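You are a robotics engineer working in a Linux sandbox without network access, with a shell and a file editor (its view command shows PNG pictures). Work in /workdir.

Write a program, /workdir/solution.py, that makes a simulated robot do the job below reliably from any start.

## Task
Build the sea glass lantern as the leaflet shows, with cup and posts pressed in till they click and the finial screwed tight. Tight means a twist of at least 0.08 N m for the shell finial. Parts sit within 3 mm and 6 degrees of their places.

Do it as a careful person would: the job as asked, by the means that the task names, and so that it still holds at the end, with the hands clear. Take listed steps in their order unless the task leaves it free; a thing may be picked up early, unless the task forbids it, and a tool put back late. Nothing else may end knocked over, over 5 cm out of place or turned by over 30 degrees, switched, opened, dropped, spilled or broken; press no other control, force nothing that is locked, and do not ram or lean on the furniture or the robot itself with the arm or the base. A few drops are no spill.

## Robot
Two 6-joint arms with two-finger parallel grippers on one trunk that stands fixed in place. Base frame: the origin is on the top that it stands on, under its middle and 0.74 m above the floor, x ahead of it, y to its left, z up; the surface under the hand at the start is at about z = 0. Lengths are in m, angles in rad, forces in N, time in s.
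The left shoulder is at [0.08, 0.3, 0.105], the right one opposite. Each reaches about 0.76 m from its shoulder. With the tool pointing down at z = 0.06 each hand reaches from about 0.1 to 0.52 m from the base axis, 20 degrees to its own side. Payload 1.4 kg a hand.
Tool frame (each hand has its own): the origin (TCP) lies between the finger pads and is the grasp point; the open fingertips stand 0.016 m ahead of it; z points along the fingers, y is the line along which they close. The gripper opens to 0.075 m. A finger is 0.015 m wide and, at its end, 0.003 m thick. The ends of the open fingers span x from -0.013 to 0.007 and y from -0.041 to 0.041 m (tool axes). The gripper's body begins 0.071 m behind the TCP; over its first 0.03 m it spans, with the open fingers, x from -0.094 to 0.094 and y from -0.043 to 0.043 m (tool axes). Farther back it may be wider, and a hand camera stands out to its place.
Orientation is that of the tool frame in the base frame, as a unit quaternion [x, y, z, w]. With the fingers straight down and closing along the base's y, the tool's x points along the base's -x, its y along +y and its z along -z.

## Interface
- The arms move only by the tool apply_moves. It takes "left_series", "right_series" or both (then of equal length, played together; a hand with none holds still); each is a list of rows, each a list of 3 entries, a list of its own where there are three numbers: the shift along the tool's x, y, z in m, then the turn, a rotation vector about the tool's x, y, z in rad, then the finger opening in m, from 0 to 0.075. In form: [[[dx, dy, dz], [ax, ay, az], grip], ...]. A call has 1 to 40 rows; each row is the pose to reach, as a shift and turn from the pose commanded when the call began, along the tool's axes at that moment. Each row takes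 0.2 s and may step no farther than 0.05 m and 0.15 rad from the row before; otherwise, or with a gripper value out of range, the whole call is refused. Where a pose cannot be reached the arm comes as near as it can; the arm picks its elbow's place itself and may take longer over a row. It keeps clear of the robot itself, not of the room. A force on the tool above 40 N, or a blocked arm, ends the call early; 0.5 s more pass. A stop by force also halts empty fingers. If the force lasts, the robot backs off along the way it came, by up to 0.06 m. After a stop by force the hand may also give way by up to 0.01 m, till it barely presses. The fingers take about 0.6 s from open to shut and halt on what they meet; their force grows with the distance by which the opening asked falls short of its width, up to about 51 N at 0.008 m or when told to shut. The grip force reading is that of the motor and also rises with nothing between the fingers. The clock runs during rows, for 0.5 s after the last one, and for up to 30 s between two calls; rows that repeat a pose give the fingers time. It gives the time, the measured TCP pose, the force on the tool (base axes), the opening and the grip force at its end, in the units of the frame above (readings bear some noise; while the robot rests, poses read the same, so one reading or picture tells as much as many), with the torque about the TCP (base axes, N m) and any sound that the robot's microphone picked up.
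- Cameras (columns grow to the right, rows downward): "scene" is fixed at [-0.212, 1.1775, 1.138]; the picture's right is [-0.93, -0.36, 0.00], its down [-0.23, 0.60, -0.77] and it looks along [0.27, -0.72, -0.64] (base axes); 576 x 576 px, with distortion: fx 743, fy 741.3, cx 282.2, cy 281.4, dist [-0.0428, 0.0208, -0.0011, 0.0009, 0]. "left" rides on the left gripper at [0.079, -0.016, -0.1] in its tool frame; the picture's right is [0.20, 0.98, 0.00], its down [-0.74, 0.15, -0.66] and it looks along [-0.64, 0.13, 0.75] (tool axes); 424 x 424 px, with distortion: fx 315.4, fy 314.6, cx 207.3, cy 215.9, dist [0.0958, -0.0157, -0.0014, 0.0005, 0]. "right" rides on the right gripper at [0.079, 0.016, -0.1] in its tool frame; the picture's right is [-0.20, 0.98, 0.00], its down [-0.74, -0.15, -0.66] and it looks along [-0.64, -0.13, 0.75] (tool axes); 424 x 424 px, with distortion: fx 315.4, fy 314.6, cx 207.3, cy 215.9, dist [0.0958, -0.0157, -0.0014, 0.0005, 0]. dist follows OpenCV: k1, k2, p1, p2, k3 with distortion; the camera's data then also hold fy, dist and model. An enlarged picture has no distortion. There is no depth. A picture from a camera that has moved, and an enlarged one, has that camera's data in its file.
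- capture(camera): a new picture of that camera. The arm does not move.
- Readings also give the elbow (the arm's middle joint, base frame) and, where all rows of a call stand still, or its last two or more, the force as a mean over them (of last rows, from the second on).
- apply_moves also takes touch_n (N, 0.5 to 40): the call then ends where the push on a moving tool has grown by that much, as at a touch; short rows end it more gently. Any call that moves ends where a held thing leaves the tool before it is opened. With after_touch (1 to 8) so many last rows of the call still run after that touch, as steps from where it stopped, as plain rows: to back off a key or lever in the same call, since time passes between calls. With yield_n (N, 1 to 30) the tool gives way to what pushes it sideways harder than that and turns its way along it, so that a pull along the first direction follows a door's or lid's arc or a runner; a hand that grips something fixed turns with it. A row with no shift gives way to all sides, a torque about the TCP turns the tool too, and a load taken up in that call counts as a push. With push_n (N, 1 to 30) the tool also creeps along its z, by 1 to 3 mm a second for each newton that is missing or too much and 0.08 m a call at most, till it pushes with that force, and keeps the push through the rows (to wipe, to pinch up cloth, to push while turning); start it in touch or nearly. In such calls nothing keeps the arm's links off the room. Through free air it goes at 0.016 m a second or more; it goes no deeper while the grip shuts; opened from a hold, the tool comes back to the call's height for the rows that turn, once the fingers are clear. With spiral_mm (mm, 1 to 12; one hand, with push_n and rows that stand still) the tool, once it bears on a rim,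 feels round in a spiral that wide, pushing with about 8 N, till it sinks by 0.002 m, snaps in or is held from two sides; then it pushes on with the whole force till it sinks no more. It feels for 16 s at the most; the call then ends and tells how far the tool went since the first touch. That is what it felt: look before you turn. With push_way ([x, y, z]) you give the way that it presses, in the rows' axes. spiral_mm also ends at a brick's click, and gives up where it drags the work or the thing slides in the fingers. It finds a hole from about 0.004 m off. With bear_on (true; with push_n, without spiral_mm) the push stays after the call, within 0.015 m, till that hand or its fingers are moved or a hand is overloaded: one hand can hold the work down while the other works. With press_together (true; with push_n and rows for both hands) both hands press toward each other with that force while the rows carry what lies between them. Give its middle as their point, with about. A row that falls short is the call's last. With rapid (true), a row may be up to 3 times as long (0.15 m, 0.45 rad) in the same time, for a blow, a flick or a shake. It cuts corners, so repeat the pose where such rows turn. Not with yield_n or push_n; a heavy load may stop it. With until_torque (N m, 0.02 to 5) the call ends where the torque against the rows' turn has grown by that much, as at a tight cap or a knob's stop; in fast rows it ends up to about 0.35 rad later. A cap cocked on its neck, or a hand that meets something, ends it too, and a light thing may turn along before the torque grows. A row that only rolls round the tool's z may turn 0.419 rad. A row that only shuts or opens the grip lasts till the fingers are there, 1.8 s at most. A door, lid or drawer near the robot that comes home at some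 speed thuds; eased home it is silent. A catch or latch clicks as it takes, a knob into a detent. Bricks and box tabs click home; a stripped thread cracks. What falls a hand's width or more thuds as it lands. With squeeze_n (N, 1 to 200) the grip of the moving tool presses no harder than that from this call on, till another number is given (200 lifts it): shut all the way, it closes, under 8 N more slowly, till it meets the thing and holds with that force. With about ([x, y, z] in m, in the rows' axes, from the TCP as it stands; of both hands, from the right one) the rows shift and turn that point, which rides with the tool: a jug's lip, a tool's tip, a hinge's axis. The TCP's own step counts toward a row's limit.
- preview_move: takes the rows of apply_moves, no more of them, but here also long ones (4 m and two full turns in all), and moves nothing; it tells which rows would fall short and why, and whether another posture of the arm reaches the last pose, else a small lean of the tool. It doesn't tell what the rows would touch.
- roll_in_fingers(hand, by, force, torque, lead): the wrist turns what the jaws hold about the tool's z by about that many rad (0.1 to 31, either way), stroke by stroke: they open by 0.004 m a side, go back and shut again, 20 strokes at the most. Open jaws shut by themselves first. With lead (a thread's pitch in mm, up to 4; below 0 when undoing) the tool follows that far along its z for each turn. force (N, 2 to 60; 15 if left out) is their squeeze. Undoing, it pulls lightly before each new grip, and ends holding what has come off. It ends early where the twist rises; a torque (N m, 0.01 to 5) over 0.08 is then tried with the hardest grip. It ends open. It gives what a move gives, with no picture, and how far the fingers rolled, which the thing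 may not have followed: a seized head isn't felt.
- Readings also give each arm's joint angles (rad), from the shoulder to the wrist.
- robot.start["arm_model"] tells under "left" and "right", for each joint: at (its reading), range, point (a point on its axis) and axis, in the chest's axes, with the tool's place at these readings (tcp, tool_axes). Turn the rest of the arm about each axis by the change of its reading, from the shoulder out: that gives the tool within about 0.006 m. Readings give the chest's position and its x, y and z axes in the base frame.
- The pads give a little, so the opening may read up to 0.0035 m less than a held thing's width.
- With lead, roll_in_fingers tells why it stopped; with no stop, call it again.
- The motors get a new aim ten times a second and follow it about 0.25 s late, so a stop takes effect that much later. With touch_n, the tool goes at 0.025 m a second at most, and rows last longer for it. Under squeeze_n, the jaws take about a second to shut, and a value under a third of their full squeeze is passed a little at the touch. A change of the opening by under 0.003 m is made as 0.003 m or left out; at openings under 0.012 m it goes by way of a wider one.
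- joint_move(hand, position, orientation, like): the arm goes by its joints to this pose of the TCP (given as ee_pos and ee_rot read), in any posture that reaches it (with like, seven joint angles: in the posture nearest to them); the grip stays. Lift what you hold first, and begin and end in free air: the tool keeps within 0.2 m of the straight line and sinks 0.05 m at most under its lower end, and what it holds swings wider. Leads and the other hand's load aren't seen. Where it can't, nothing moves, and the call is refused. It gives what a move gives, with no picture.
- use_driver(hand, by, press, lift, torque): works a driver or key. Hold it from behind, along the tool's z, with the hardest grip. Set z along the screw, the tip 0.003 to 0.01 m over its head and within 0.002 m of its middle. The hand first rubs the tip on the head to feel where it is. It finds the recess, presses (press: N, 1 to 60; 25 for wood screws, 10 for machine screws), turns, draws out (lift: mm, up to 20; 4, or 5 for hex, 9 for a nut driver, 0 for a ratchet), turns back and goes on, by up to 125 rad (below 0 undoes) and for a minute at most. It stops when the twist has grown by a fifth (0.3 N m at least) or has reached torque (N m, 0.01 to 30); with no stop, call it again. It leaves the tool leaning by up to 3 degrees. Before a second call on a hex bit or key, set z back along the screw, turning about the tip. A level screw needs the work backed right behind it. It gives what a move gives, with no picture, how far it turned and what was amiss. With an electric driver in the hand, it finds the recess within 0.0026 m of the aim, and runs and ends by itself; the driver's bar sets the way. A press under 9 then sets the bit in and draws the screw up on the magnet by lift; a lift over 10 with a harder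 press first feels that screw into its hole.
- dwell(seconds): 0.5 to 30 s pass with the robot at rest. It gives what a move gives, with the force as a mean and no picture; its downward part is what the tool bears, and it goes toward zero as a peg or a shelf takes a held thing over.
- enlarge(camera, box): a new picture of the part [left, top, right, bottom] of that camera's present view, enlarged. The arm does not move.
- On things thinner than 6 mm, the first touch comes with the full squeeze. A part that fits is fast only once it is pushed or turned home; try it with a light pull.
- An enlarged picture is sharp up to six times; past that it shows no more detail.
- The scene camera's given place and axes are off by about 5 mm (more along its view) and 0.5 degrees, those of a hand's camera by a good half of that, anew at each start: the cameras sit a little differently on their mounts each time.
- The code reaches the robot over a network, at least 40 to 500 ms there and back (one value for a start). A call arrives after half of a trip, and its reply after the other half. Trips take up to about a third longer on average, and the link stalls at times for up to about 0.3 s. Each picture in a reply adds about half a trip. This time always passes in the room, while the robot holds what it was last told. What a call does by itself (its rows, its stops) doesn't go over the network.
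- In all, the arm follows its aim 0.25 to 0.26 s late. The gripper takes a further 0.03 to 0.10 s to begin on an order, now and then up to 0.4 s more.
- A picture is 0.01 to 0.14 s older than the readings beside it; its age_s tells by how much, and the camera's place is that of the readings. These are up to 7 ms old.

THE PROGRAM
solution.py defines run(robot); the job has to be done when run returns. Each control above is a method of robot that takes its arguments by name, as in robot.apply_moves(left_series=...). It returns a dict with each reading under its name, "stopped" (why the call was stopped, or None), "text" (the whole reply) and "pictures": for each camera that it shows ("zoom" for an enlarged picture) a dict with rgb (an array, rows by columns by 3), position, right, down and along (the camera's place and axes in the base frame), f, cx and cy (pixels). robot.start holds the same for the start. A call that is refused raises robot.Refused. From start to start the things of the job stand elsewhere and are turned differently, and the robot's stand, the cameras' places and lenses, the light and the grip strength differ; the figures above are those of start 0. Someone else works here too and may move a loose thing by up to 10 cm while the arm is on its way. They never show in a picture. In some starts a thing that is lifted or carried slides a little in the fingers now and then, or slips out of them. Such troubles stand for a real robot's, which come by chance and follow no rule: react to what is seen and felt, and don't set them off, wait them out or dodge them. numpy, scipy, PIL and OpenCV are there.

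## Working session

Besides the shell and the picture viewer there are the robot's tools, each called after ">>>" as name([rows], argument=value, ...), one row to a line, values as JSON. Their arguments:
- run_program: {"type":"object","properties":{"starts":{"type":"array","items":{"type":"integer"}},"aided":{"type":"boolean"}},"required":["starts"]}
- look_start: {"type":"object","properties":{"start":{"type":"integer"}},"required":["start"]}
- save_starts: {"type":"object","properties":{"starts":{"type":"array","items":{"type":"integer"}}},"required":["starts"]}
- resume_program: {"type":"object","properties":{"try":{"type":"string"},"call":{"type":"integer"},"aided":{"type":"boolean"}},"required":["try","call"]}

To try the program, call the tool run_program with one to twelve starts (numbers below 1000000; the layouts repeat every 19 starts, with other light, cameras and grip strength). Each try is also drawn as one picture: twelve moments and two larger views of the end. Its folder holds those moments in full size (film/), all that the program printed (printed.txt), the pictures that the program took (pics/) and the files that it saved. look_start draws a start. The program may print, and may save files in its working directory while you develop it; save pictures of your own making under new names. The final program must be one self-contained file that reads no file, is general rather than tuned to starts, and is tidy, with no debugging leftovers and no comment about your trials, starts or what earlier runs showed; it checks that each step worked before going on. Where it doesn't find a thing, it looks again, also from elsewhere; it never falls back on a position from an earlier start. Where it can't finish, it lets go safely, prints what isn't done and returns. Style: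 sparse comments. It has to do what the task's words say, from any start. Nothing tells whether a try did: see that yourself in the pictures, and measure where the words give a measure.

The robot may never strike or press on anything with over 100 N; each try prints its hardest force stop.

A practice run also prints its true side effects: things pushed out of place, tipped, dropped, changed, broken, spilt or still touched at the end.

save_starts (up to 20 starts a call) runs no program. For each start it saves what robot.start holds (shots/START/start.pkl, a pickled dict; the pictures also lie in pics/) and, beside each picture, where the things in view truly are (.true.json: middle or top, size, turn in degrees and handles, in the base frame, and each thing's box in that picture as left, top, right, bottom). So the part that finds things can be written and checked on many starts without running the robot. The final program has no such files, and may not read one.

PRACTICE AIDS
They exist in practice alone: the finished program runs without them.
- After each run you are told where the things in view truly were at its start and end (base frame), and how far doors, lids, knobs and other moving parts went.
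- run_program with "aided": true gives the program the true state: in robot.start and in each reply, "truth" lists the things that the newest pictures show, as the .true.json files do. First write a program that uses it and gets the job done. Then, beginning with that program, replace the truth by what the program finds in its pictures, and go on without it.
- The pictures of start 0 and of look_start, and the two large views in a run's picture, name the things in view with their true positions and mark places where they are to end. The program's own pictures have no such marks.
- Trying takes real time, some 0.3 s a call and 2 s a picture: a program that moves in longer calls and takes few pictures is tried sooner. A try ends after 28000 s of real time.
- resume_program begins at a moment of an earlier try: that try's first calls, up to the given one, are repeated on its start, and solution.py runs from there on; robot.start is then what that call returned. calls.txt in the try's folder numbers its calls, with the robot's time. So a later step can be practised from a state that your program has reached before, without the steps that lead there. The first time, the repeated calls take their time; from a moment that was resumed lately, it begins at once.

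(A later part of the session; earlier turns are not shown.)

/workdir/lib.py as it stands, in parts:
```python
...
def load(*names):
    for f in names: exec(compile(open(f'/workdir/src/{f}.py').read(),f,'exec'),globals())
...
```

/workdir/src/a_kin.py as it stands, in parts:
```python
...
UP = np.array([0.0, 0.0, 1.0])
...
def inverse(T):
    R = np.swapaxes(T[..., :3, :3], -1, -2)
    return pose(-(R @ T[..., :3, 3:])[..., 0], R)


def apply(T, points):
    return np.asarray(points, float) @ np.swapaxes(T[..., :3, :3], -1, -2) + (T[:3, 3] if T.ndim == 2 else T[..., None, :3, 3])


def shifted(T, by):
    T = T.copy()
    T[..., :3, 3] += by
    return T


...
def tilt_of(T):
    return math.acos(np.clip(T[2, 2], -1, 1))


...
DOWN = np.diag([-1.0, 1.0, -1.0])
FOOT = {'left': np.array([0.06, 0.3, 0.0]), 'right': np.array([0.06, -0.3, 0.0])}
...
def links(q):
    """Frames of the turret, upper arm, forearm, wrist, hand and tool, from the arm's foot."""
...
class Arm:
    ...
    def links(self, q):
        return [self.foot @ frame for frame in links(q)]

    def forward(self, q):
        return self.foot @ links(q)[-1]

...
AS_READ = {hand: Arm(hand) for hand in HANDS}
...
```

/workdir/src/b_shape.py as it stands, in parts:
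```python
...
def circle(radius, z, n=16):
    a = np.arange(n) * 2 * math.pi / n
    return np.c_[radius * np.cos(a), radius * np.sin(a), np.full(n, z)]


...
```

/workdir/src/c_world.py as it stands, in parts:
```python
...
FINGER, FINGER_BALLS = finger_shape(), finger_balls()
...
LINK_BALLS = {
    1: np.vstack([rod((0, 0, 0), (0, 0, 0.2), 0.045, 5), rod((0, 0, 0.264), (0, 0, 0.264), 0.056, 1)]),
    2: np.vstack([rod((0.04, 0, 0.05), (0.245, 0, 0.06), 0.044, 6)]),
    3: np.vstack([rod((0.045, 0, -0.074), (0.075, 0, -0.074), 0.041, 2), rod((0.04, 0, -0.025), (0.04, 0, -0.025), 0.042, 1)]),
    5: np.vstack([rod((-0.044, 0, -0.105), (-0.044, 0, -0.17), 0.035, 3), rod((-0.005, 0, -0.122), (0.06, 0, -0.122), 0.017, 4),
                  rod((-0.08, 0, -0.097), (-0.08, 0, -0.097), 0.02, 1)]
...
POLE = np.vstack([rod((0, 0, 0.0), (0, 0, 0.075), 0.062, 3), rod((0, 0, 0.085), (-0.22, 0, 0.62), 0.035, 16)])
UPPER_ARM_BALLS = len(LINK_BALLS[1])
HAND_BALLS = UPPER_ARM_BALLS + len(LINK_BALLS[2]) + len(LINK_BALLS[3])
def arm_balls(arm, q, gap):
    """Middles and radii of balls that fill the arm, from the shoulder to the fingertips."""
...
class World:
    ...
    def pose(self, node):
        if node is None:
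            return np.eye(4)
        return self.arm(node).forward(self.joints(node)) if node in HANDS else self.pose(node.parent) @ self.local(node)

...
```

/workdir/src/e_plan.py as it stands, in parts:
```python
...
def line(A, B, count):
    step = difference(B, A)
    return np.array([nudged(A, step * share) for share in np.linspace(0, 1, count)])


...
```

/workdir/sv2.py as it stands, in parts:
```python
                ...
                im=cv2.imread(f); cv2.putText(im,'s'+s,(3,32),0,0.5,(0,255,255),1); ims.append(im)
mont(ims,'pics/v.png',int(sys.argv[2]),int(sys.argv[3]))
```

```bash
cd /workdir && cat > t_self2.py <<'EOF'
exec(open('lib.py').read())
import matplotlib
EOF
python3 -c "import matplotlib; print(matplotlib.__version__)"; python3 -c "import sklearn" ; python3 -c "import torch"; cat > t_self2.py <<'EOF'
exec(open('lib.py').read())
B,FREE=pickle.load(open('self_b.pkl','rb'))
rows=[]
for d in B:
    arm=AS_READ[d['hand']]; q=d['q'][d['n']-1:d['n']+1].mean(0)
    p,r=arm_balls(arm,q,d['gap']); hp,hr=p[HAND_BALLS:],r[HAND_BALLS:]
    L=arm.links(q); loc=apply(inverse(L[1]),hp)
    own=np.linalg.norm(loc-np.clip(loc*(0,0,1),0,0.264),axis=-1)-hr
    fl=hp-FOOT[d['hand']]; foot=np.linalg.norm(fl-np.clip(fl*(0,0,1),0,0.06),axis=1)-hr
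    near=(np.linalg.norm(p[UPPER_ARM_BALLS:,None]-POLE[:,:3],axis=-1)-POLE[:,3]-r[UPPER_ARM_BALLS:,None]).min(1)
    rows.append((d['pole'],own.min(),own.argmin(),foot.min(),foot.argmin(),near.min(),near.argmin()+UPPER_ARM_BALLS-HAND_BALLS,d['gap'],loc[own.argmin()][2]))
R=np.array(rows)
def hist(v,lo,hi,n=16): print(np.histogram(v,np.linspace(lo,hi,n+1))[0],'from',lo,'to',hi)
print('pole',(R[:,0]==1).sum()); P=R[(R[:,0]==1)&(R[:,5]<0.06)]; hist(P[:,5],-0.04,0.06,20)
for k in np.unique(P[:,6]): 
    v=P[P[:,6]==k,5]
    if len(v)>8: print(k,len(v),np.percentile(v,[0,10,50,90,100]))
O=R[(R[:,5]>0.06)]; print('own',len(O)); hist(O[:,1],0,0.1,20); hist(O[:,3],0,0.1,20)
for k in np.unique(O[:,2]): 
    m=(O[:,2]==k)&(O[:,3]>O[:,1]+0.015); v=O[m,1]
    if len(v)>8: print('arm',k,len(v),np.percentile(v,[0,10,50,90,100]),np.percentile(O[m,8],[0,50,100]))
for k in np.unique(O[:,4]): 
    m=(O[:,4]==k)&(O[:,3]<O[:,1]); v=O[m,3]
    if len(v)>8: print('foot',k,len(v),np.percentile(v,[0,10,50,90,100]))
print(len(LINK_BALLS[5]),len(FINGER_BALLS))
EOF
OMP_NUM_THREADS=1 python3 t_self2.py
```

```text
pole 561
[ 6 41 69 62 63 99 91 61 19 29 13  5  0  0  0  0  0  0  0  0] from -0.04 to 0.06
-2.0 45 [-0.0356 -0.0321 -0.0212 -0.0037  0.0078]
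8.0 35 [-0.0353 -0.0329 -0.0149  0.0011  0.0139]
12.0 16 [-0.0168 -0.0134 -0.0077  0.0047  0.0099]
13.0 20 [-0.0343 -0.0336 -0.0308 -0.0106 -0.0086]
18.0 38 [-0.0353 -0.033  -0.0202  0.0014  0.0117]
22.0 18 [-0.0152 -0.0145 -0.0054 -0.      0.0088]
23.0 34 [-0.0442 -0.03   -0.0199 -0.0131  0.0105]
27.0 38 [-0.032  -0.0285 -0.01   -0.0014  0.0085]
56.0 13 [-0.0231 -0.0225 -0.0145 -0.0062 -0.0011]
62.0 29 [-0.0377 -0.0275 -0.02    0.0045  0.0162]
67.0 15 [-0.0257 -0.0201 -0.0106 -0.0036 -0.0012]
68.0 13 [-0.0277 -0.0134 -0.0045  0.0142  0.016 ]
71.0 41 [-0.0368 -0.0299 -0.0128 -0.0049  0.0127]
106.0 32 [-0.0319 -0.027  -0.0193  0.0014  0.0142]
111.0 9 [-0.0252 -0.0183 -0.0084 -0.0028 -0.0021]
own 1980
[  0   0   1   1  23  72 267 123 117 218 162 186 335 161  96  73  77  56   8   4] from 0 to 0.1
[  0   0   0   0   0   0   3   2  13  15  44  68  97 170 208 231 225 246 199 180] from 0 to 0.1
arm 1.0 16 [0.0393 0.0405 0.0476 0.0832 0.0842] [-0.0477 -0.0412 -0.0191]
arm 2.0 19 [0.04   0.0411 0.0437 0.0735 0.0831] [-0.0373 -0.0279 -0.0193]
arm 5.0 14 [0.0303 0.0324 0.053  0.0737 0.0742] [-0.0525 -0.018   0.0282]
arm 6.0 71 [0.0126 0.0258 0.0422 0.0761 0.0871] [-0.0589  0.0211  0.072 ]
arm 8.0 35 [0.0443 0.0587 0.0651 0.0739 0.0835] [-0.0701 -0.0265  0.0423]
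arm 9.0 12 [0.0546 0.062  0.0635 0.0661 0.0692] [-0.053  -0.0366  0.0131]
arm 10.0 25 [0.0575 0.062  0.0631 0.0821 0.0996] [-0.0617 -0.0348  0.0055]
arm 11.0 27 [0.057  0.063  0.0649 0.0858 0.0908] [-0.0645 -0.035   0.011 ]
arm 12.0 146 [0.0447 0.0507 0.0627 0.0818 0.0975] [-0.0863 -0.0331  0.0312]
arm 18.0 36 [0.0483 0.052  0.0634 0.0684 0.087 ] [-0.056  -0.0282  0.0326]
arm 19.0 27 [0.0526 0.0602 0.0646 0.0708 0.0784] [-0.0566 -0.033   0.0132]
arm 20.0 26 [0.0546 0.0603 0.0652 0.0825 0.0904] [-0.0705 -0.0321 -0.0064]
arm 21.0 26 [0.0515 0.0603 0.064  0.0794 0.0874] [-0.062  -0.0338  0.0012]
arm 22.0 157 [0.0424 0.0495 0.0625 0.0859 0.0969] [-0.0707 -0.0301  0.0189]
arm 23.0 624 [0.0201 0.0288 0.0342 0.0626 0.088 ] [-0.0489  0.0312  0.1318]
arm 50.0 9 [0.0446 0.0448 0.0489 0.0695 0.0699] [-0.0239 -0.0132  0.006 ]
arm 55.0 11 [0.0464 0.0465 0.0599 0.0622 0.0713] [-0.0263 -0.0188 -0.0039]
arm 62.0 13 [0.0473 0.0491 0.0527 0.0611 0.0629] [-0.0516 -0.0111  0.0254]
arm 63.0 16 [0.0463 0.0509 0.0593 0.0648 0.0728] [-0.0607 -0.0298 -0.0087]
arm 64.0 11 [0.0499 0.0507 0.0555 0.0657 0.0677] [-0.0563 -0.0411 -0.0201]
arm 65.0 12 [0.0476 0.0491 0.0533 0.076  0.0802] [-0.0631 -0.043  -0.014 ]
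arm 66.0 13 [0.0439 0.0474 0.0608 0.0658 0.0763] [-0.0467 -0.0233 -0.005 ]
arm 67.0 57 [0.045  0.0481 0.0554 0.078  0.085 ] [-0.0678 -0.0345 -0.0029]
arm 99.0 9 [0.0441 0.0451 0.0493 0.0605 0.0612] [-0.0226 -0.0154 -0.0061]
arm 100.0 9 [0.0452 0.0452 0.0462 0.0622 0.0662] [-0.0204  0.0041  0.016 ]
arm 106.0 24 [0.048  0.0489 0.0533 0.0655 0.0773] [-0.0512 -0.0139  0.0134]
arm 107.0 9 [0.0479 0.048  0.0536 0.0637 0.0661] [-0.0546 -0.0294 -0.0121]
arm 108.0 10 [0.0486 0.0486 0.0665 0.083  0.0865] [-0.076  -0.0325 -0.0175]
arm 109.0 11 [0.055  0.0587 0.0748 0.0774 0.0832] [-0.0629 -0.04   -0.0131]
arm 110.0 10 [0.0448 0.0457 0.0623 0.077  0.0847] [-0.0594 -0.0235  0.0261]
arm 111.0 70 [0.0446 0.0481 0.0593 0.0801 0.0939] [-0.07   -0.0291  0.0042]
foot 27.0 15 [0.0444 0.0526 0.0577 0.0752 0.0811]
foot 71.0 26 [0.0421 0.0432 0.0545 0.0834 0.0907]
23 44Traceback (most recent call last):
  File "<string>", line 1, in <module>
    import matplotlib; print(matplotlib.__version__)
    ^^^^^^^^^^^^^^^^^
ModuleNotFoundError: No module named 'matplotlib'
Traceback (most recent call last):
  File "<string>", line 1, in <module>
    import sklearn
ModuleNotFoundError: No module named 'sklearn'
Traceback (most recent call last):
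  File "<string>", line 1, in <module>
    import torch
ModuleNotFoundError: No module named 'torch'
```

```bash
cd /workdir && cat > t_self3.py <<'EOF'
exec(open('lib.py').read())
from scipy.optimize import least_squares
B,FREE=pickle.load(open('self_b.pkl','rb'))
# mirror everything to the right arm
def data(ds,pick):
    P=[];Q=[];Rr=[]
    for d in ds:
        q=pick(d).copy()
        if d['hand']=='left': q*=(-1,1,1,1,-1,-1)
        p,r=arm_balls(AS_READ['right'],q,d['gap']); P.append(p[UPPER_ARM_BALLS:]); Q.append(q)
    return np.array(P),np.array(Q),r[UPPER_ARM_BALLS:]
P,Q,r=data(B,lambda d:d['q'][d['n']-1:d['n']+1].mean(0))
PF,QF,_=data(FREE,lambda d:d['q'][-1])
gap=np.array([d['gap'] for d in B]); pole=np.array([d['pole'] for d in B])
pickle.dump((P,Q,r,PF,QF,gap,pole),open('self_p.pkl','wb'))
allP=np.vstack([P,PF]); allQ=np.vstack([Q,QF])
L=AS_READ['right'].links(allQ)
ims=[]
def carve(pts,axes,level,centre,name,rad):
    n=150; g=np.linspace(-0.15,0.15,n); X,Y=np.meshgrid(g,-g); G=np.zeros((n,n,3)); G[...,axes[0]]=X; G[...,axes[1]]=Y; G[...,3-sum(axes)]=level; G+=centre
    best=np.full(n*n,1.0)
    for rr in np.unique(rad):
        best=np.minimum(best,cKDTree(pts[:,rad==rr].reshape(-1,3)).query(G.reshape(-1,3))[0]-rr)
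    im=np.clip(best.reshape(n,n)*8000+60*(best.reshape(n,n)>0),0,255).astype(np.uint8); im=cv2.cvtColor(cv2.resize(im,None,fx=2,fy=2),cv2.COLOR_GRAY2BGR)
    for k in range(0,300,50): cv2.line(im,(k,0),(k,299),(0,90,0)); cv2.line(im,(0,k),(299,k),(0,90,0))
    cv2.putText(im,name,(3,14),0,0.45,(0,255,255),1); ims.append(im)
h=HAND_BALLS-UPPER_ARM_BALLS
for z in (0.01,0.03,0.06,0.1): carve(allP[:,h:],(0,1),z,FOOT['right'],'foot z%.2f'%z,r[h:])
tur=apply(inverse(L[0]),allP[:,h:])
for z in (0.03,0.06,0.1): carve(tur,(0,1),z,0,'turret z%.2f'%z,r[h:])
carve(tur,(0,2),0,(0,0,0.12),'turret side',r[h:])
up=apply(inverse(L[1]),allP[:,h:])
carve(up,(0,2),0,(0,0,0.08),'upper side',r[h:])
for z in (0.0,0.05,0.1): carve(up,(0,1),z,0,'upper z%.2f'%z,r[h:])
for z in (0.02,0.06,0.12,0.2): carve(allP,(0,1),z,0,'pole z%.2f'%z,r)
cv2.imwrite('pics/v.png',np.vstack([np.hstack(ims[k:k+4]) for k in range(0,16,4)]))
EOF
OMP_NUM_THREADS=1 python3 t_self3.py
```

```text
(no output)
```

View /workdir/pics/v.png

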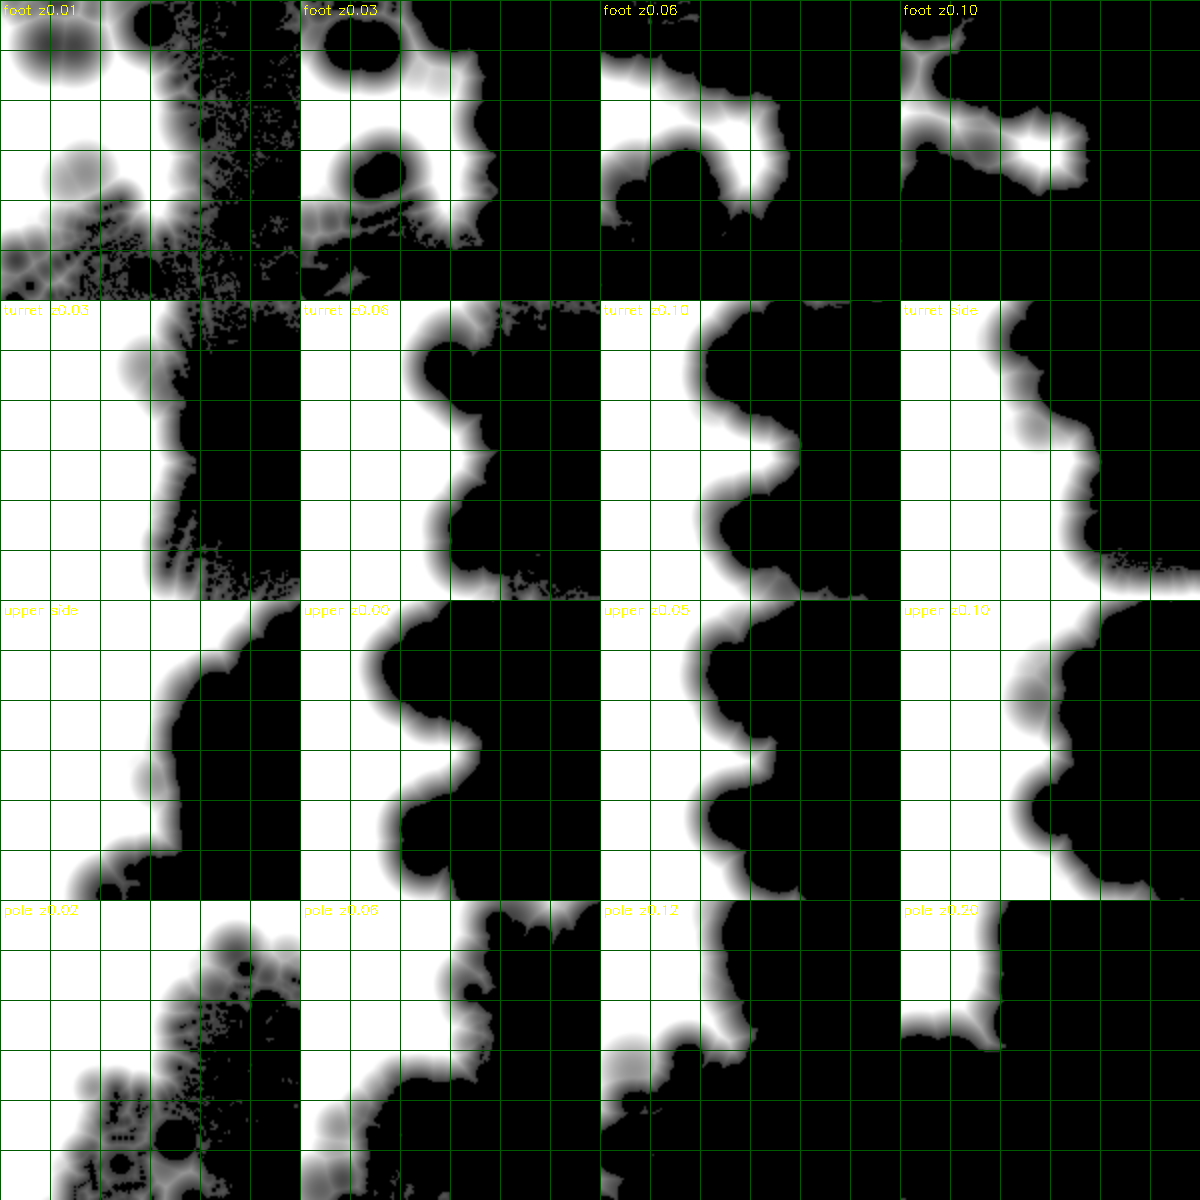

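```bash
cd /workdir && cat > t_self4.py <<'EOF'
exec(open('lib.py').read())
from scipy.optimize import least_squares
P,Q,r,PF,QF,gap,pole=pickle.load(open('self_p.pkl','rb'))
h=HAND_BALLS-UPPER_ARM_BALLS; F=FOOT['right']
def frames(P,Q):
    L=AS_READ['right'].links(Q); return P,apply(inverse(L[0]),P),apply(inverse(L[1]),P)
A=frames(P,Q); AF=frames(PF,QF)
def sbox(p,lo,hi):
    d=np.maximum(np.asarray(lo)-p,p-np.asarray(hi)); return np.linalg.norm(np.maximum(d,0),axis=-1)+np.minimum(d.max(-1),0)
def cyl(rad,ax,R,lo,hi):
    d=np.stack([rad-R,np.maximum(lo-ax,ax-hi)],-1); return np.linalg.norm(np.maximum(d,0),axis=-1)+np.minimum(d.max(-1),0)
names='plate_x plate_y plate_z tur_r tur_z sh_r sh_y0 sh_y1 up_r up_x pole_r pole_z rod_r cam_x cam_y cam_z cam_r barrel bracket palm finger wrist'.split()
x0=np.array([0.1,0.1,0.025,0.042,0.075,0.035,-0.035,0.035,0.028,0.0,0.035,0.09,0.02,0.085,0.017,-0.107,0.027,0,0,0,0,0])
def model(x,A,Q,full=False):
    v=dict(zip(names,x)); p,t,u=[a.copy() for a in A]
    T=AS_READ['right'].links(Q); cam=apply(T[5],np.array([[v['cam_x'],v['cam_y'],v['cam_z']]]))
    k=h+23; p[:,k]=cam[:,0]; t[:,k]=apply(inverse(T[0]),cam)[:,0]; u[:,k]=apply(inverse(T[1]),cam)[:,0]
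    rr=r.copy(); rr[k]=v['cam_r']; rr[h:h+3]+=v['barrel']; rr[h+3:h+7]+=v['bracket']; rr[h+7:h+23]+=v['palm']; rr[k+1:]+=v['finger']; rr[:h]+=v['wrist']
    d=np.stack([sbox(p,(0.12-v['plate_x'],-0.3-v['plate_y'],-1),(v['plate_x'],0.3+v['plate_y'],v['plate_z'])),
       cyl(np.hypot(t[...,0],t[...,1]),t[...,2],v['tur_r'],-1,v['tur_z']),
       cyl(np.hypot(u[...,0],u[...,2]),u[...,1],v['sh_r'],v['sh_y0'],v['sh_y1']),
       cyl(np.hypot(u[...,0]-v['up_x'],u[...,1]),u[...,2],v['up_r'],0,0.22),
       cyl(np.hypot(p[...,0],p[...,1]),p[...,2],v['pole_r'],-1,v['pole_z'])],-1)-rr[:,None]
    d[:,:6,2:4]=1
    return d if full else d.min((1,2))
def res(x): return np.r_[model(x,A,Q),np.minimum(model(x,AF,QF),0),(x-x0)*0.3]
s=least_squares(res,x0,loss='soft_l1',f_scale=0.001,x_scale=0.01,diff_step=None,max_nfev=40)
print({n:round(v*1000,1) for n,v in zip(names,s.x)})
d=model(s.x,A,Q,True); e=d.min((1,2)); print(np.percentile(e,[0,1,5,25,50,75,95,99,100])*1000)
which=d.min(1).argmin(1); ball=d.min(2).argmin(1)-h
grp=np.digitize(ball,[0,3,7,8,23,24])
for w in range(5):
  for g,n in enumerate('wrist barrel bracket back palm cam finger'.split()):
    m=(which==w)&(grp==g)
    if m.sum()>3: print('plate turret shoulder upper pole'.split()[w],n,m.sum(),np.round(np.percentile(e[m],[0,10,50,90,100])*1000,1))
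for g in (0.02,0.042,0.075): print(g,np.percentile(e[(gap==g)&(grp==6)],[10,50,90])*1000,np.percentile(e[(gap==g)&(grp==4)],[10,50,90])*1000)
pickle.dump(s.x,open('self_x.pkl','wb'))
EOF
time OMP_NUM_THREADS=1 python3 t_self4.py
```

```text
{'plate_x': np.float64(147.8), 'plate_y': np.float64(173.3), 'plate_z': np.float64(43.9), 'tur_r': np.float64(74.8), 'tur_z': np.float64(138.4), 'sh_r': np.float64(81.6), 'sh_y0': np.float64(-32.0), 'sh_y1': np.float64(39.2), 'up_r': np.float64(44.8), 'up_x': np.float64(49.1), 'pole_r': np.float64(44.3), 'pole_z': np.float64(227.3), 'rod_r': np.float64(20.0), 'cam_x': np.float64(55.2), 'cam_y': np.float64(15.7), 'cam_z': np.float64(-125.1), 'cam_r': np.float64(-3.4), 'barrel': np.float64(-41.7), 'bracket': np.float64(-39.5), 'palm': np.float64(-21.2), 'finger': np.float64(-31.8), 'wrist': np.float64(-57.6)}
[-32.437  -17.0029 -11.8157  -3.3263   0.4603   4.556   16.9146  26.7456  46.6347]
plate palm 59 [-15.6  -8.7   0.   12.3  23.6]
plate finger 714 [-16.1 -10.7   1.4  14.5  24.7]
turret palm 8 [-12.2  -6.4  -0.1   3.2   3.2]
turret cam 36 [-11.5  -8.9   0.7   9.4  25.3]
shoulder barrel 17 [-3.6 -2.   0.8  3.8  4.6]
shoulder palm 686 [-19.3  -8.4   0.3   6.8  25.3]
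shoulder cam 47 [-12.9  -5.1   1.1  14.5  31.1]
shoulder finger 136 [-5.8 -4.  -0.8  8.8 21. ]
upper palm 235 [-12.8  -4.6   0.5   9.   27.3]
upper cam 370 [-11.8  -3.4   0.3   3.7  22.1]
upper finger 21 [-7.8 -5.5 -3.5 20.6 24. ]
pole wrist 9 [-8.8 -7.9  0.1 17.3 23.7]
pole barrel 8 [-8.7 -8.5 -3.6  6.8  9.5]
pole back 21 [-15.5 -12.5  -1.8   4.1  34.4]
pole palm 130 [-32.4 -19.3  -0.2  26.3  46.6]
pole cam 26 [-13.7  -9.2   0.5  11.8  30. ]
pole finger 75 [-18.4 -10.2  12.7  32.6  45.2]
0.02 [-11.1364   2.132   16.4874] [-8.9522  0.5904 11.6257]
0.042 [-9.2342  2.1024 15.6164] [-8.8064  0.5955  8.3024]
0.075 [-9.0494  0.0136 15.0738] [-10.1921  -0.8796   9.4215]
real	1m40.202s
user	1m33.709s
sys	0m6.444s
```

```bash
cd /workdir && cat > t_self5.py <<'EOF'
exec(open('lib.py').read())
P,Q,r,PF,QF,gap,pole=pickle.load(open('self_p.pkl','rb'))
arm=AS_READ['right']; h=HAND_BALLS-UPPER_ARM_BALLS
P=arm_balls(arm,Q,0.075)[0][:,UPPER_ARM_BALLS:]; PF=arm_balls(arm,QF,0.075)[0][:,UPPER_ARM_BALLS:]
allP=np.vstack([P,PF]); allQ=np.vstack([Q,QF]); L=arm.links(allQ)
ims=[]
def carve(pts,axes,level,centre,name,rad,half=0.15):
    n=150; g=np.linspace(-half,half,n); X,Y=np.meshgrid(g,-g); G=np.zeros((n,n,3)); G[...,axes[0]]=X; G[...,axes[1]]=Y; G[...,3-sum(axes)]=level; G+=centre
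    best=np.full(n*n,1.0)
    for rr in np.unique(rad):
        best=np.minimum(best,cKDTree(pts[:,rad==rr].reshape(-1,3)).query(G.reshape(-1,3))[0]-rr)
    im=np.clip(best.reshape(n,n)*8000+60*(best.reshape(n,n)>0),0,255).astype(np.uint8); im=cv2.cvtColor(cv2.resize(im,None,fx=2,fy=2),cv2.COLOR_GRAY2BGR)
    for k in range(0,300,50): cv2.line(im,(k,0),(k,299),(0,90,0)); cv2.line(im,(0,k),(299,k),(0,90,0))
    cv2.putText(im,name,(3,14),0,0.45,(0,255,255),1); ims.append(im)
# carve the hand with a thin body
F=FOOT['right']; back=inverse(L[5])
for name,pts in (('shoulder',L[1][:,None,:3,3]),('foot',np.tile(F+0.03*UP,(len(allQ),1,1))),('upper',apply(L[1],np.linspace((0,0,0.03),(0,0,0.2),8)))):
    loc=apply(back,pts); rad=np.full(loc.shape[1],0.006)
    carve(loc,(0,2),0,(0,0,-0.07),name+' xz',rad)
    for z in (0.0,-0.06,-0.11): carve(loc,(0,1),z,0,name+' z%.2f'%z,rad)
cv2.imwrite('pics/v.png',np.vstack([np.hstack(ims[k:k+4]) for k in range(0,12,4)]))
im=np.zeros((600,900,3),np.uint8); T=arm.forward(Q)
for t,pl in zip(T,pole):
    x,y,z=t[:3,3]
    if z<0.035: cv2.circle(im,(int(100-y*1500),int(400-x*1500)),2,(0,int(255*min(tilt_of(t@pose(R=DOWN)),1)),255),-1)
for y in np.arange(0,-0.5,-0.1): cv2.line(im,(int(100-y*1500),0),(int(100-y*1500),599),(0,90,0))
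for x in np.arange(-0.1,0.3,0.05): cv2.line(im,(0,int(400-x*1500)),(899,int(400-x*1500)),(0,90,0))
cv2.imwrite('pics/w.png',im)
EOF
time OMP_NUM_THREADS=1 python3 t_self5.py
```

```text
real	0m0.916s
user	0m0.858s
sys	0m0.053s
```

View /workdir/pics/w.png

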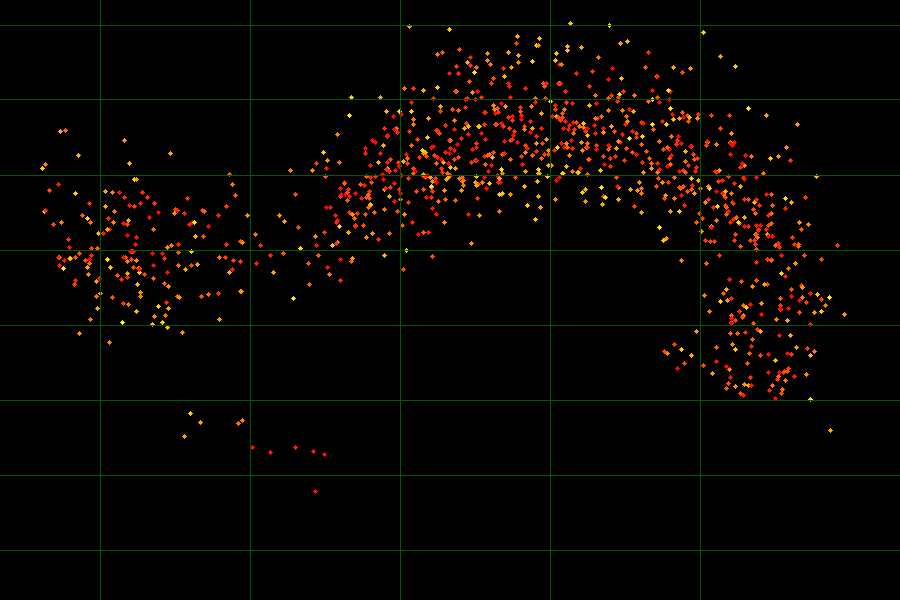

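```bash
cd /workdir && cat > t_self4.py <<'EOF'
exec(open('lib.py').read())
from scipy.optimize import least_squares
P,Q,r,PF,QF,gap,pole=pickle.load(open('self_p.pkl','rb'))
arm=AS_READ['right']; F=FOOT['right']
Q=np.vstack([Q,QF]); nb=len(P); T=arm.links(Q)
toT,toU=inverse(T[0])@T[5],inverse(T[1])@T[5]
def sbox(p,lo,hi):
    d=np.maximum(np.asarray(lo)-p,p-np.asarray(hi)); return np.linalg.norm(np.maximum(d,0),axis=-1)+np.minimum(d.max(-1),0)
def cap(p,a,b,R):
    a,b=np.asarray(a),np.asarray(b); t=np.clip((p-a)@(b-a)/((b-a)@(b-a)),0,1); return np.linalg.norm(p-a-t[...,None]*(b-a),axis=-1)-R
body=dict(fx=0.04,fy=0.09,fz=0.025,tr=0.04,tz=0.06,sr=0.035,sy0=-0.02,sy1=0.02,ur=0.025,ux=0.0,uz=0.22,pr=0.035,pz=0.1,px=0.0,ptx=-0.0)
hand=np.array([(0,0.04,0.01,0.006),(-0.03,0.045,-0.02,0.01),(0,0.045,-0.04,0.012),(-0.08,0.04,-0.065,0.015),(0,0.04,-0.07,0.015),(-0.044,0.001,-0.11,0.035),(-0.044,0.001,-0.16,0.035)])
cam=np.array([(0.085,0.017,-0.107,0.027),(0.03,0,-0.122,0.017)])
x0=np.r_[list(body.values()),hand.ravel(),cam.ravel()]; n=len(body)
def parts(x):
    H=x[n:n+hand.size].reshape(-1,4); return dict(zip(body,x)),np.vstack([H,H*(1,-1,1,1),x[n+hand.size:].reshape(-1,4)])
def model(x):
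    v,H=parts(x); p,t,u=[apply(M,H[:,:3]) for M in (T[5],toT,toU)]
    return np.stack([sbox(p-F,(-v['fx'],-v['fy'],-1),(v['fx'],v['fy'],v['fz'])),cap(t,(0,0,0),(0,0,v['tz']),v['tr']),cap(u,(0,v['sy0'],0),(0,v['sy1'],0),v['sr']),
        cap(u,(v['ux'],0,0),(v['ux'],0,v['uz']),v['ur']),cap(p,(v['px'],0,0),(v['ptx'],0,v['pz']),v['pr'])],-1)-H[:,3,None]
def res(x):
    e=model(x).min((1,2)); return np.r_[e[:nb],np.minimum(e[nb:],0),(x-x0)*0.1]
x=x0
for fs in (0.004,0.001):
    x=least_squares(res,x,loss='soft_l1',f_scale=fs,x_scale=0.01,max_nfev=30).x
v,H=parts(x); print({k:round(float(a)*1000,1) for k,a in v.items()}); print(np.round(H*1000,1)[[*range(len(hand)),-2,-1]])
d=model(x)[:nb]; e=d.min((1,2)); print(np.percentile(e,[0,1,5,25,50,75,95,99,100])*1000)
which=d.min(1).argmin(1); ball=d.min(2).argmin(1); ball=np.where(ball<2*len(hand),ball%len(hand),ball-len(hand))
for w in range(5):
  for g in range(len(hand)+2):
    m=(which==w)&(ball==g)
    if m.sum()>3: print('plate turret shoulder upper pole'.split()[w],g,m.sum(),np.round(np.percentile(e[m],[0,10,50,90,100])*1000,1))
for g in (0.02,0.042,0.075): print(g,np.percentile(e[(gap==g)&(ball<3)],[10,50,90])*1000)
pickle.dump(x,open('self_x.pkl','wb'))
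EOF
time OMP_NUM_THREADS=1 python3 t_self4.py
```

```text
{'fx': 14.8, 'fy': 82.5, 'fz': 46.3, 'tr': 15.2, 'tz': 60.5, 'sr': 21.4, 'sy0': 2.3, 'sy1': 2.3, 'ur': 9.5, 'ux': 13.4, 'uz': 220.0, 'pr': 6.1, 'pz': 269.1, 'px': 35.1, 'ptx': -80.7}
[[  -3.3   35.5    2.3   35.8]
 [ -36.2   35.2  -37.9   45. ]
 [   2.8   48.6  -37.3   32.1]
 [ -73.6   42.8  -67.    48.4]
 [  -4.4   50.8  -65.1   39.6]
 [ -44.3   11.5 -113.6   47.3]
 [ -54.2    0.  -174.5   59.7]
 [  78.4   19.2 -114.1   42.9]
 [  23.6   11.2 -118.    35.7]]
[-27.1723 -10.7506  -5.9604  -1.8225   0.1063   2.1747   6.3194  12.0734  32.1032]
plate 0 355 [-16.9  -5.3   0.    4.7   9.4]
plate 1 79 [-8.5 -2.5  0.9  3.6  7.1]
plate 2 134 [-5.6 -2.7  0.9  4.1  6.4]
plate 3 63 [-24.4  -7.2  -1.2   5.6   8. ]
plate 4 51 [-14.3  -3.8  -0.4   2.8   7.5]
plate 7 30 [-6.8 -5.5 -1.   3.6  5.3]
shoulder 0 56 [-4.6 -3.   0.1  2.2  3.1]
shoulder 1 20 [-3.2 -1.8 -0.5  2.2  4.9]
shoulder 2 49 [-4.7 -2.3 -0.5  1.   4. ]
shoulder 3 139 [-8.3 -2.9 -0.1  4.2  7.8]
shoulder 4 323 [-8.4 -2.6  0.1  2.6  8.3]
shoulder 7 112 [-6.6 -3.  -0.2  3.   5.3]
shoulder 8 10 [-1.4 -0.9  0.4  2.7  7.7]
upper 0 13 [-0.5 -0.1  1.9  2.6  2.7]
upper 1 40 [-3.7 -2.5 -0.9  0.4  0.8]
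upper 2 59 [-3.1 -2.6 -0.8  0.8  7.3]
upper 3 73 [-2.2 -1.4  0.4  3.7  4.9]
upper 4 94 [-2.9 -1.9 -0.1  1.8  3.4]
upper 6 13 [-5.5 -5.3  0.2  3.7  4.8]
upper 7 329 [-10.5  -3.6   0.8   3.2   5.7]
pole 0 189 [-27.2  -6.1   0.5   7.6  14.8]
pole 1 22 [-13.9  -6.3   1.1   3.5   5.4]
pole 2 19 [-5.9 -2.3  2.   4.5 29.7]
pole 3 241 [-26.1  -7.1   0.8  10.   32.1]
pole 4 41 [-6.1 -4.9 -0.2  7.5 15.3]
pole 6 14 [-11.1  -8.2   1.5   9.3  15.3]
pole 7 31 [-9.2 -5.7 -0.1  9.7 18.9]
0.02 [-4.6115  0.1022  4.67  ]
0.042 [-4.1669  0.1997  4.4369]
0.075 [-4.2452  0.02    4.4368]
real	0m37.199s
user	0m32.194s
sys	0m4.963s
```

```bash
cd /workdir && python3 - <<'EOF'
import cv2,numpy as np
a=cv2.imread('shots/18/pics/000_scene.png'); b=cv2.imread('shots/8/pics/000_scene.png')
cv2.imwrite('pics/v.png',np.hstack([cv2.resize(i[130:480,200:560],None,fx=1.9,fy=1.9,interpolation=cv2.INTER_CUBIC) for i in (a,b)]))
EOF
```

```text
(no output)
```

View /workdir/pics/v.png

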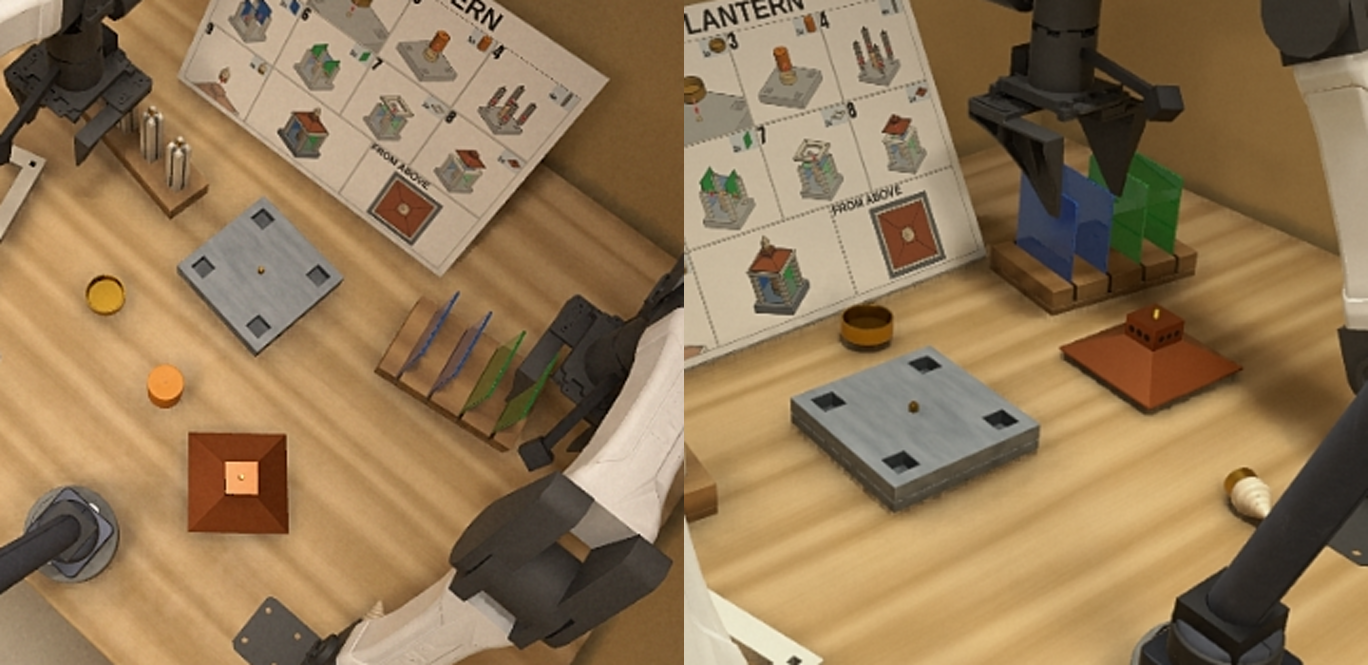

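```bash
cd /workdir && cat > t_self6.py <<'EOF'
exec(open('lib.py').read())
from scipy.optimize import least_squares
P,Q,r,PF,QF,gap,pole=pickle.load(open('self_p.pkl','rb'))
arm=AS_READ['right']; F=FOOT['right']
Q=np.vstack([Q,QF]); nb=len(P); T=arm.links(Q)
toT,toU=inverse(T[0])@T[5],inverse(T[1])@T[5]
def sbox(p,c,h,R):
    d=np.abs(p-c)-np.abs(h); return np.linalg.norm(np.maximum(d,0),axis=-1)+np.minimum(d.max(-1),0)-R
def cap(p,a,b,R):
    t=np.clip((p-a)@(b-a)/((b-a)@(b-a)),0,1); return np.linalg.norm(p-a-t[...,None]*(b-a),axis=-1)-R
# frame, kind, params
BODY=[('foot',sbox,(0,0,0.0,0.02,0.085,0.012,0.01)),('foot',sbox,(0,0,0.03,0.015,0.04,0.02,0.015)),('tur',sbox,(0.01,0,0.09,0.012,0.012,0.012,0.02)),
      ('up',sbox,(0,0,0.0,0.005,0.015,0.005,0.022)),('up',sbox,(0.003,0,0.12,0.008,0.008,0.1,0.012)),
      ('base',sbox,(0,0,0.0,0.005,0.005,0.015,0.035)),('base',sbox,(0,0,0.045,0.015,0.015,0.03,0.01)),('base',cap,(0,0,0.085,-0.22,0,0.62,0.015))]
hand=np.array([(0,0.038,0.012,0.02),(-0.015,0.04,-0.008,0.02),(0.0,0.045,-0.02,0.02),(-0.04,0.045,-0.035,0.025),(0,0.05,-0.045,0.025),(-0.082,0.05,-0.06,0.03),(-0.082,0.03,-0.075,0.03),(0,0.05,-0.065,0.03),(-0.044,0.001,-0.11,0.045),(-0.044,0.001,-0.17,0.05)])
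cam=np.array([(0.09,0.027,-0.107,0.025),(0.09,0.007,-0.107,0.025),(0.08,0.017,-0.125,0.025),(0.075,0.017,-0.095,0.025),(0.03,0,-0.122,0.03)])
x0=np.r_[np.ravel([b[2] for b in BODY]),hand.ravel(),cam.ravel()]; n=7*len(BODY)
M={'foot':shifted(T[5],-F),'tur':toT,'up':toU,'base':T[5]}
def parts(x):
    H=x[n:n+hand.size].reshape(-1,4); return x[:n].reshape(-1,7),np.vstack([H,H*(1,-1,1,1),x[n+hand.size:].reshape(-1,4)])
def model(x):
    v,H=parts(x); p={k:apply(m,H[:,:3]) for k,m in M.items()}
    return np.stack([f(p[fr],a[:3],a[3:6],a[6]) for (fr,f,_),a in zip(BODY,v)],-1)-H[:,3,None]
def active(x,w,b):
    v,H=parts(x); e=np.zeros(len(w))
    for k,((fr,f,_),a) in enumerate(zip(BODY,v)):
        m=w==k; p=np.einsum('nij,nj->ni',M[fr][m,:3,:3],H[b[m],:3])+M[fr][m,:3,3]; e[m]=f(p,a[:3],a[3:6],a[6])-H[b[m],3]
    return e
W=0.15
def res(x):
    e=model(x).min((1,2)); return np.r_[e[:nb],np.minimum(e[nb:],0),(x-x0)*W]
def jac(x):
    d=model(x); w=d.min(1).argmin(1); b=d.min(2).argmin(1); e=active(x,w,b)
    J=np.array([(active(x+1e-5*u,w,b)-e)/1e-5 for u in np.eye(len(x))]).T; J[nb:][e[nb:]>0]=0
    return np.vstack([J,np.eye(len(x))*W])
x=x0
for fs in (0.004,0.002,0.001):
    x=least_squares(res,x,jac,loss='soft_l1',f_scale=fs,x_scale=0.01,max_nfev=60).x
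v,H=parts(x); np.set_printoptions(precision=1); print(v*1000); print((H*1000)[[*range(len(hand)),*range(-len(cam),0)]])
d=model(x)[:nb]; e=d.min((1,2)); print(np.percentile(e,[0,1,5,25,50,75,95,99,100])*1000)
which=d.min(1).argmin(1); ball=d.min(2).argmin(1); ball=np.where(ball<2*len(hand),ball%len(hand),ball-len(hand))
for w in range(len(BODY)):
    m=which==w
    if m.sum(): print(BODY[w][0],m.sum(),np.percentile(e[m],[0,5,50,95,100])*1000,np.bincount(ball[m]))
pickle.dump(x,open('self_x.pkl','wb'))
EOF
time OMP_NUM_THREADS=1 python3 t_self6.py
```

```text
[[  -0.1    2.5   21.1   14.3   99.1   33.1   -1.9]
 [   0.     2.5   45.5   26.2   82.6    4.4    2.4]
 [  13.4   -1.6   97.5   15.4    5.5    4.5   17. ]
 [  -0.5    1.6   14.7    2.    -0.5   19.4   30.9]
 [   4.5   -7.6  118.1    9.5   13.9  101.9    8.8]
 [  -0.6   -0.8    9.7   14.1    7.9   24.7   25.1]
 [ -14.7   -0.9   47.8   11.5   -0.    32.8   22.1]
 [   2.4   -1.1   85.9 -187.1    1.2  631.8    6.4]]
[[   3.3   39.2   10.2   16.3]
 [ -16.8   38.1   -4.6   20.4]
 [   0.    41.3  -21.8   21.9]
 [ -39.3   40.9  -37.5   27.5]
 [   4.    54.9  -45.1   17.2]
 [ -78.1   49.1  -62.4   30.1]
 [ -76.9   15.6  -74.8   31.1]
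 [  -5.5   50.6  -63.6   27.3]
 [ -42.1   -0.2 -114.9   44.2]
 [ -48.8   -0.  -175.    45.8]
 [  86.7   19.8 -110.    26. ]
 [  84.7   20.9 -108.9   23.2]
 [  76.8   14.4 -133.7   18.8]
 [  73.6   17.5 -105.1   27.4]
 [  30.6   10.8 -118.1   19.6]]
[-20.6  -7.1  -3.7  -1.2   0.    1.3   3.7   8.   33.3]
foot 329 [-15.   -5.2   0.2   3.5   6.6] [111  22  70  33  39  20   0  22   1   0   6   0   0   5]
foot 404 [-9.3 -4.4  0.1  4.   7.9] [107  31 102  27  44  44   0  30   0   0  17   0   1   1]
up 1210 [-7.6 -2.9  0.   2.9 10.3] [ 47  16  66  50 113 195   0 361   6  12 283   0  16  43   2]
up 107 [-12.7  -4.3   0.1   2.9   5.6] [ 0  0  1  0  2  2  0  1  0  0 82  0 11  7  1]
base 243 [-20.6  -5.4  -0.    5.   11.4] [105  37  24   6  16  29   5  18   0   0   1   0   0   2]
base 141 [-5.2 -3.   0.   6.6 28. ] [20  2  3  4  4 69 30  8  0  0  1]
base 173 [-4.8 -3.2 -0.  13.1 33.3] [13  8  0  6  3 77 23  9  0  9 25]
real	0m31.632s
user	0m30.499s
sys	0m1.124s
```

```bash
cd /workdir && cat > t_rule.py <<'EOF'
X=pickle.load(open('/workdir/self_x.pkl','rb'))
def sbox(p,c,h,R):
    d=np.abs(p-c)-np.abs(h); return np.linalg.norm(np.maximum(d,0),axis=-1)+np.minimum(d.max(-1),0)-R
def cap(p,a,b,R):
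    t=np.clip((p-a)@(b-a)/((b-a)@(b-a)),0,1); return np.linalg.norm(p-a-t[...,None]*(b-a),axis=-1)-R
def rule(hand,q,full=False):
    q=np.reshape(q,(-1,6))*((-1,1,1,1,-1,-1) if hand=='left' else 1); T=AS_READ['right'].links(q)
    v=X[:56].reshape(-1,7); H=X[56:96].reshape(-1,4); H=np.vstack([H,H*(1,-1,1,1),X[96:].reshape(-1,4)])
    p=apply(T[5],H[:,:3]); fr=[p-FOOT['right']]*2+[apply(inverse(T[0]),p)]+[apply(inverse(T[1]),p)]*2+[p]*3
    d=[(cap if k==7 else sbox)(fr[k],a[:3],a[3:6],a[6]) for k,a in enumerate(v)]+[sbox(p-FOOT['left'],a[:3],a[3:6],a[6]) for a in v[:2]]
    d=np.stack(d,-1)-H[:,3,None]
    return d if full else d.min((1,2))
EOF
cat > t_cut.py <<'EOF'
exec(open('lib.py').read()); exec(open('t_rule.py').read())
for f in sorted(glob.glob('runs/02[24]_start*/calls.pkl')):
    C=pickle.load(open(f,'rb')); low=[]
    for k,c in enumerate(C):
        d=rule(c['hand'],c['aim'],True)[0]; e=d.min()
        if "robot's body" in c['text']: print(f[5:16],k,c['hand'],'CUT gap %.0f rule %.1f'%(c['gap']*1000,e*1000),np.unravel_index(d.argmin(),d.shape),AS_READ[c['hand']].forward(c['aim'])[:3,3])
        elif e<0.003: low.append((k,round(c['gap']*1000),round(e*1000,1)))
    if low: print(f[5:16],'free but low',low[:12])
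EOF
OMP_NUM_THREADS=1 python3 t_cut.py | sed 's/np.int64//g; s/np.float64//g'
```

```text
024_start46 326 right CUT gap 42 rule 1.8 ((0), (1)) [ 0.1028 -0.1793  0.0787]
024_start46 333 left CUT gap 42 rule 10.7 ((10), (9)) [ 0.084  -0.1867  0.0848]
024_start46 339 right CUT gap 42 rule 0.9 ((0), (1)) [ 0.1031 -0.1799  0.0774]
024_start46 345 right CUT gap 42 rule -4.4 ((0), (0)) [ 0.0673 -0.1641  0.0826]
024_start46 349 left CUT gap 42 rule 10.4 ((10), (9)) [ 0.0828 -0.1841  0.0847]
024_start46 355 right CUT gap 42 rule -2.3 ((1), (0)) [ 0.0739 -0.1854  0.084 ]
024_start46 362 right CUT gap 42 rule 0.1 ((0), (1)) [ 0.1027 -0.1803  0.0769]
024_start46 free but low [(327, 42, (1.8)), (340, 42, (0.9)), (354, 42, (-6.1)), (356, 42, (-2.3)), (363, 42, (0.1))]
024_start49 free but low [(292, 27, (2.9))]
024_start55 330 right CUT gap 58 rule 2.8 ((20), (3)) [ 0.257  -0.3532  0.1045]
024_start55 335 right CUT gap 58 rule 3.5 ((20), (3)) [ 0.233  -0.2858  0.0886]
024_start55 359 right CUT gap 42 rule -14.4 ((5), (3)) [ 0.1691 -0.3767  0.0578]
024_start55 368 right CUT gap 42 rule -15.4 ((5), (3)) [ 0.1686 -0.3777  0.056 ]
024_start55 free but low [(334, 58, (-1.3)), (358, 42, (0.0)), (360, 42, (-14.4)), (367, 42, (-1.1)), (369, 42, (-15.4)), (376, 42, (-1.8)), (377, 42, (-17.2)), (378, 41, (-13.1)), (379, 41, (-13.1)), (380, 41, (-12.4)), (381, 26, (-12.4)), (382, 26, (-22.4))]
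024_start56 260 left CUT gap 42 rule 4.9 ((20), (3)) [0.2345 0.3221 0.0659]
024_start6/ 88 left CUT gap 68 rule 2.0 ((20), (3)) [0.1884 0.2262 0.0385]
024_start6/ free but low [(89, 68, (2.0))]
```

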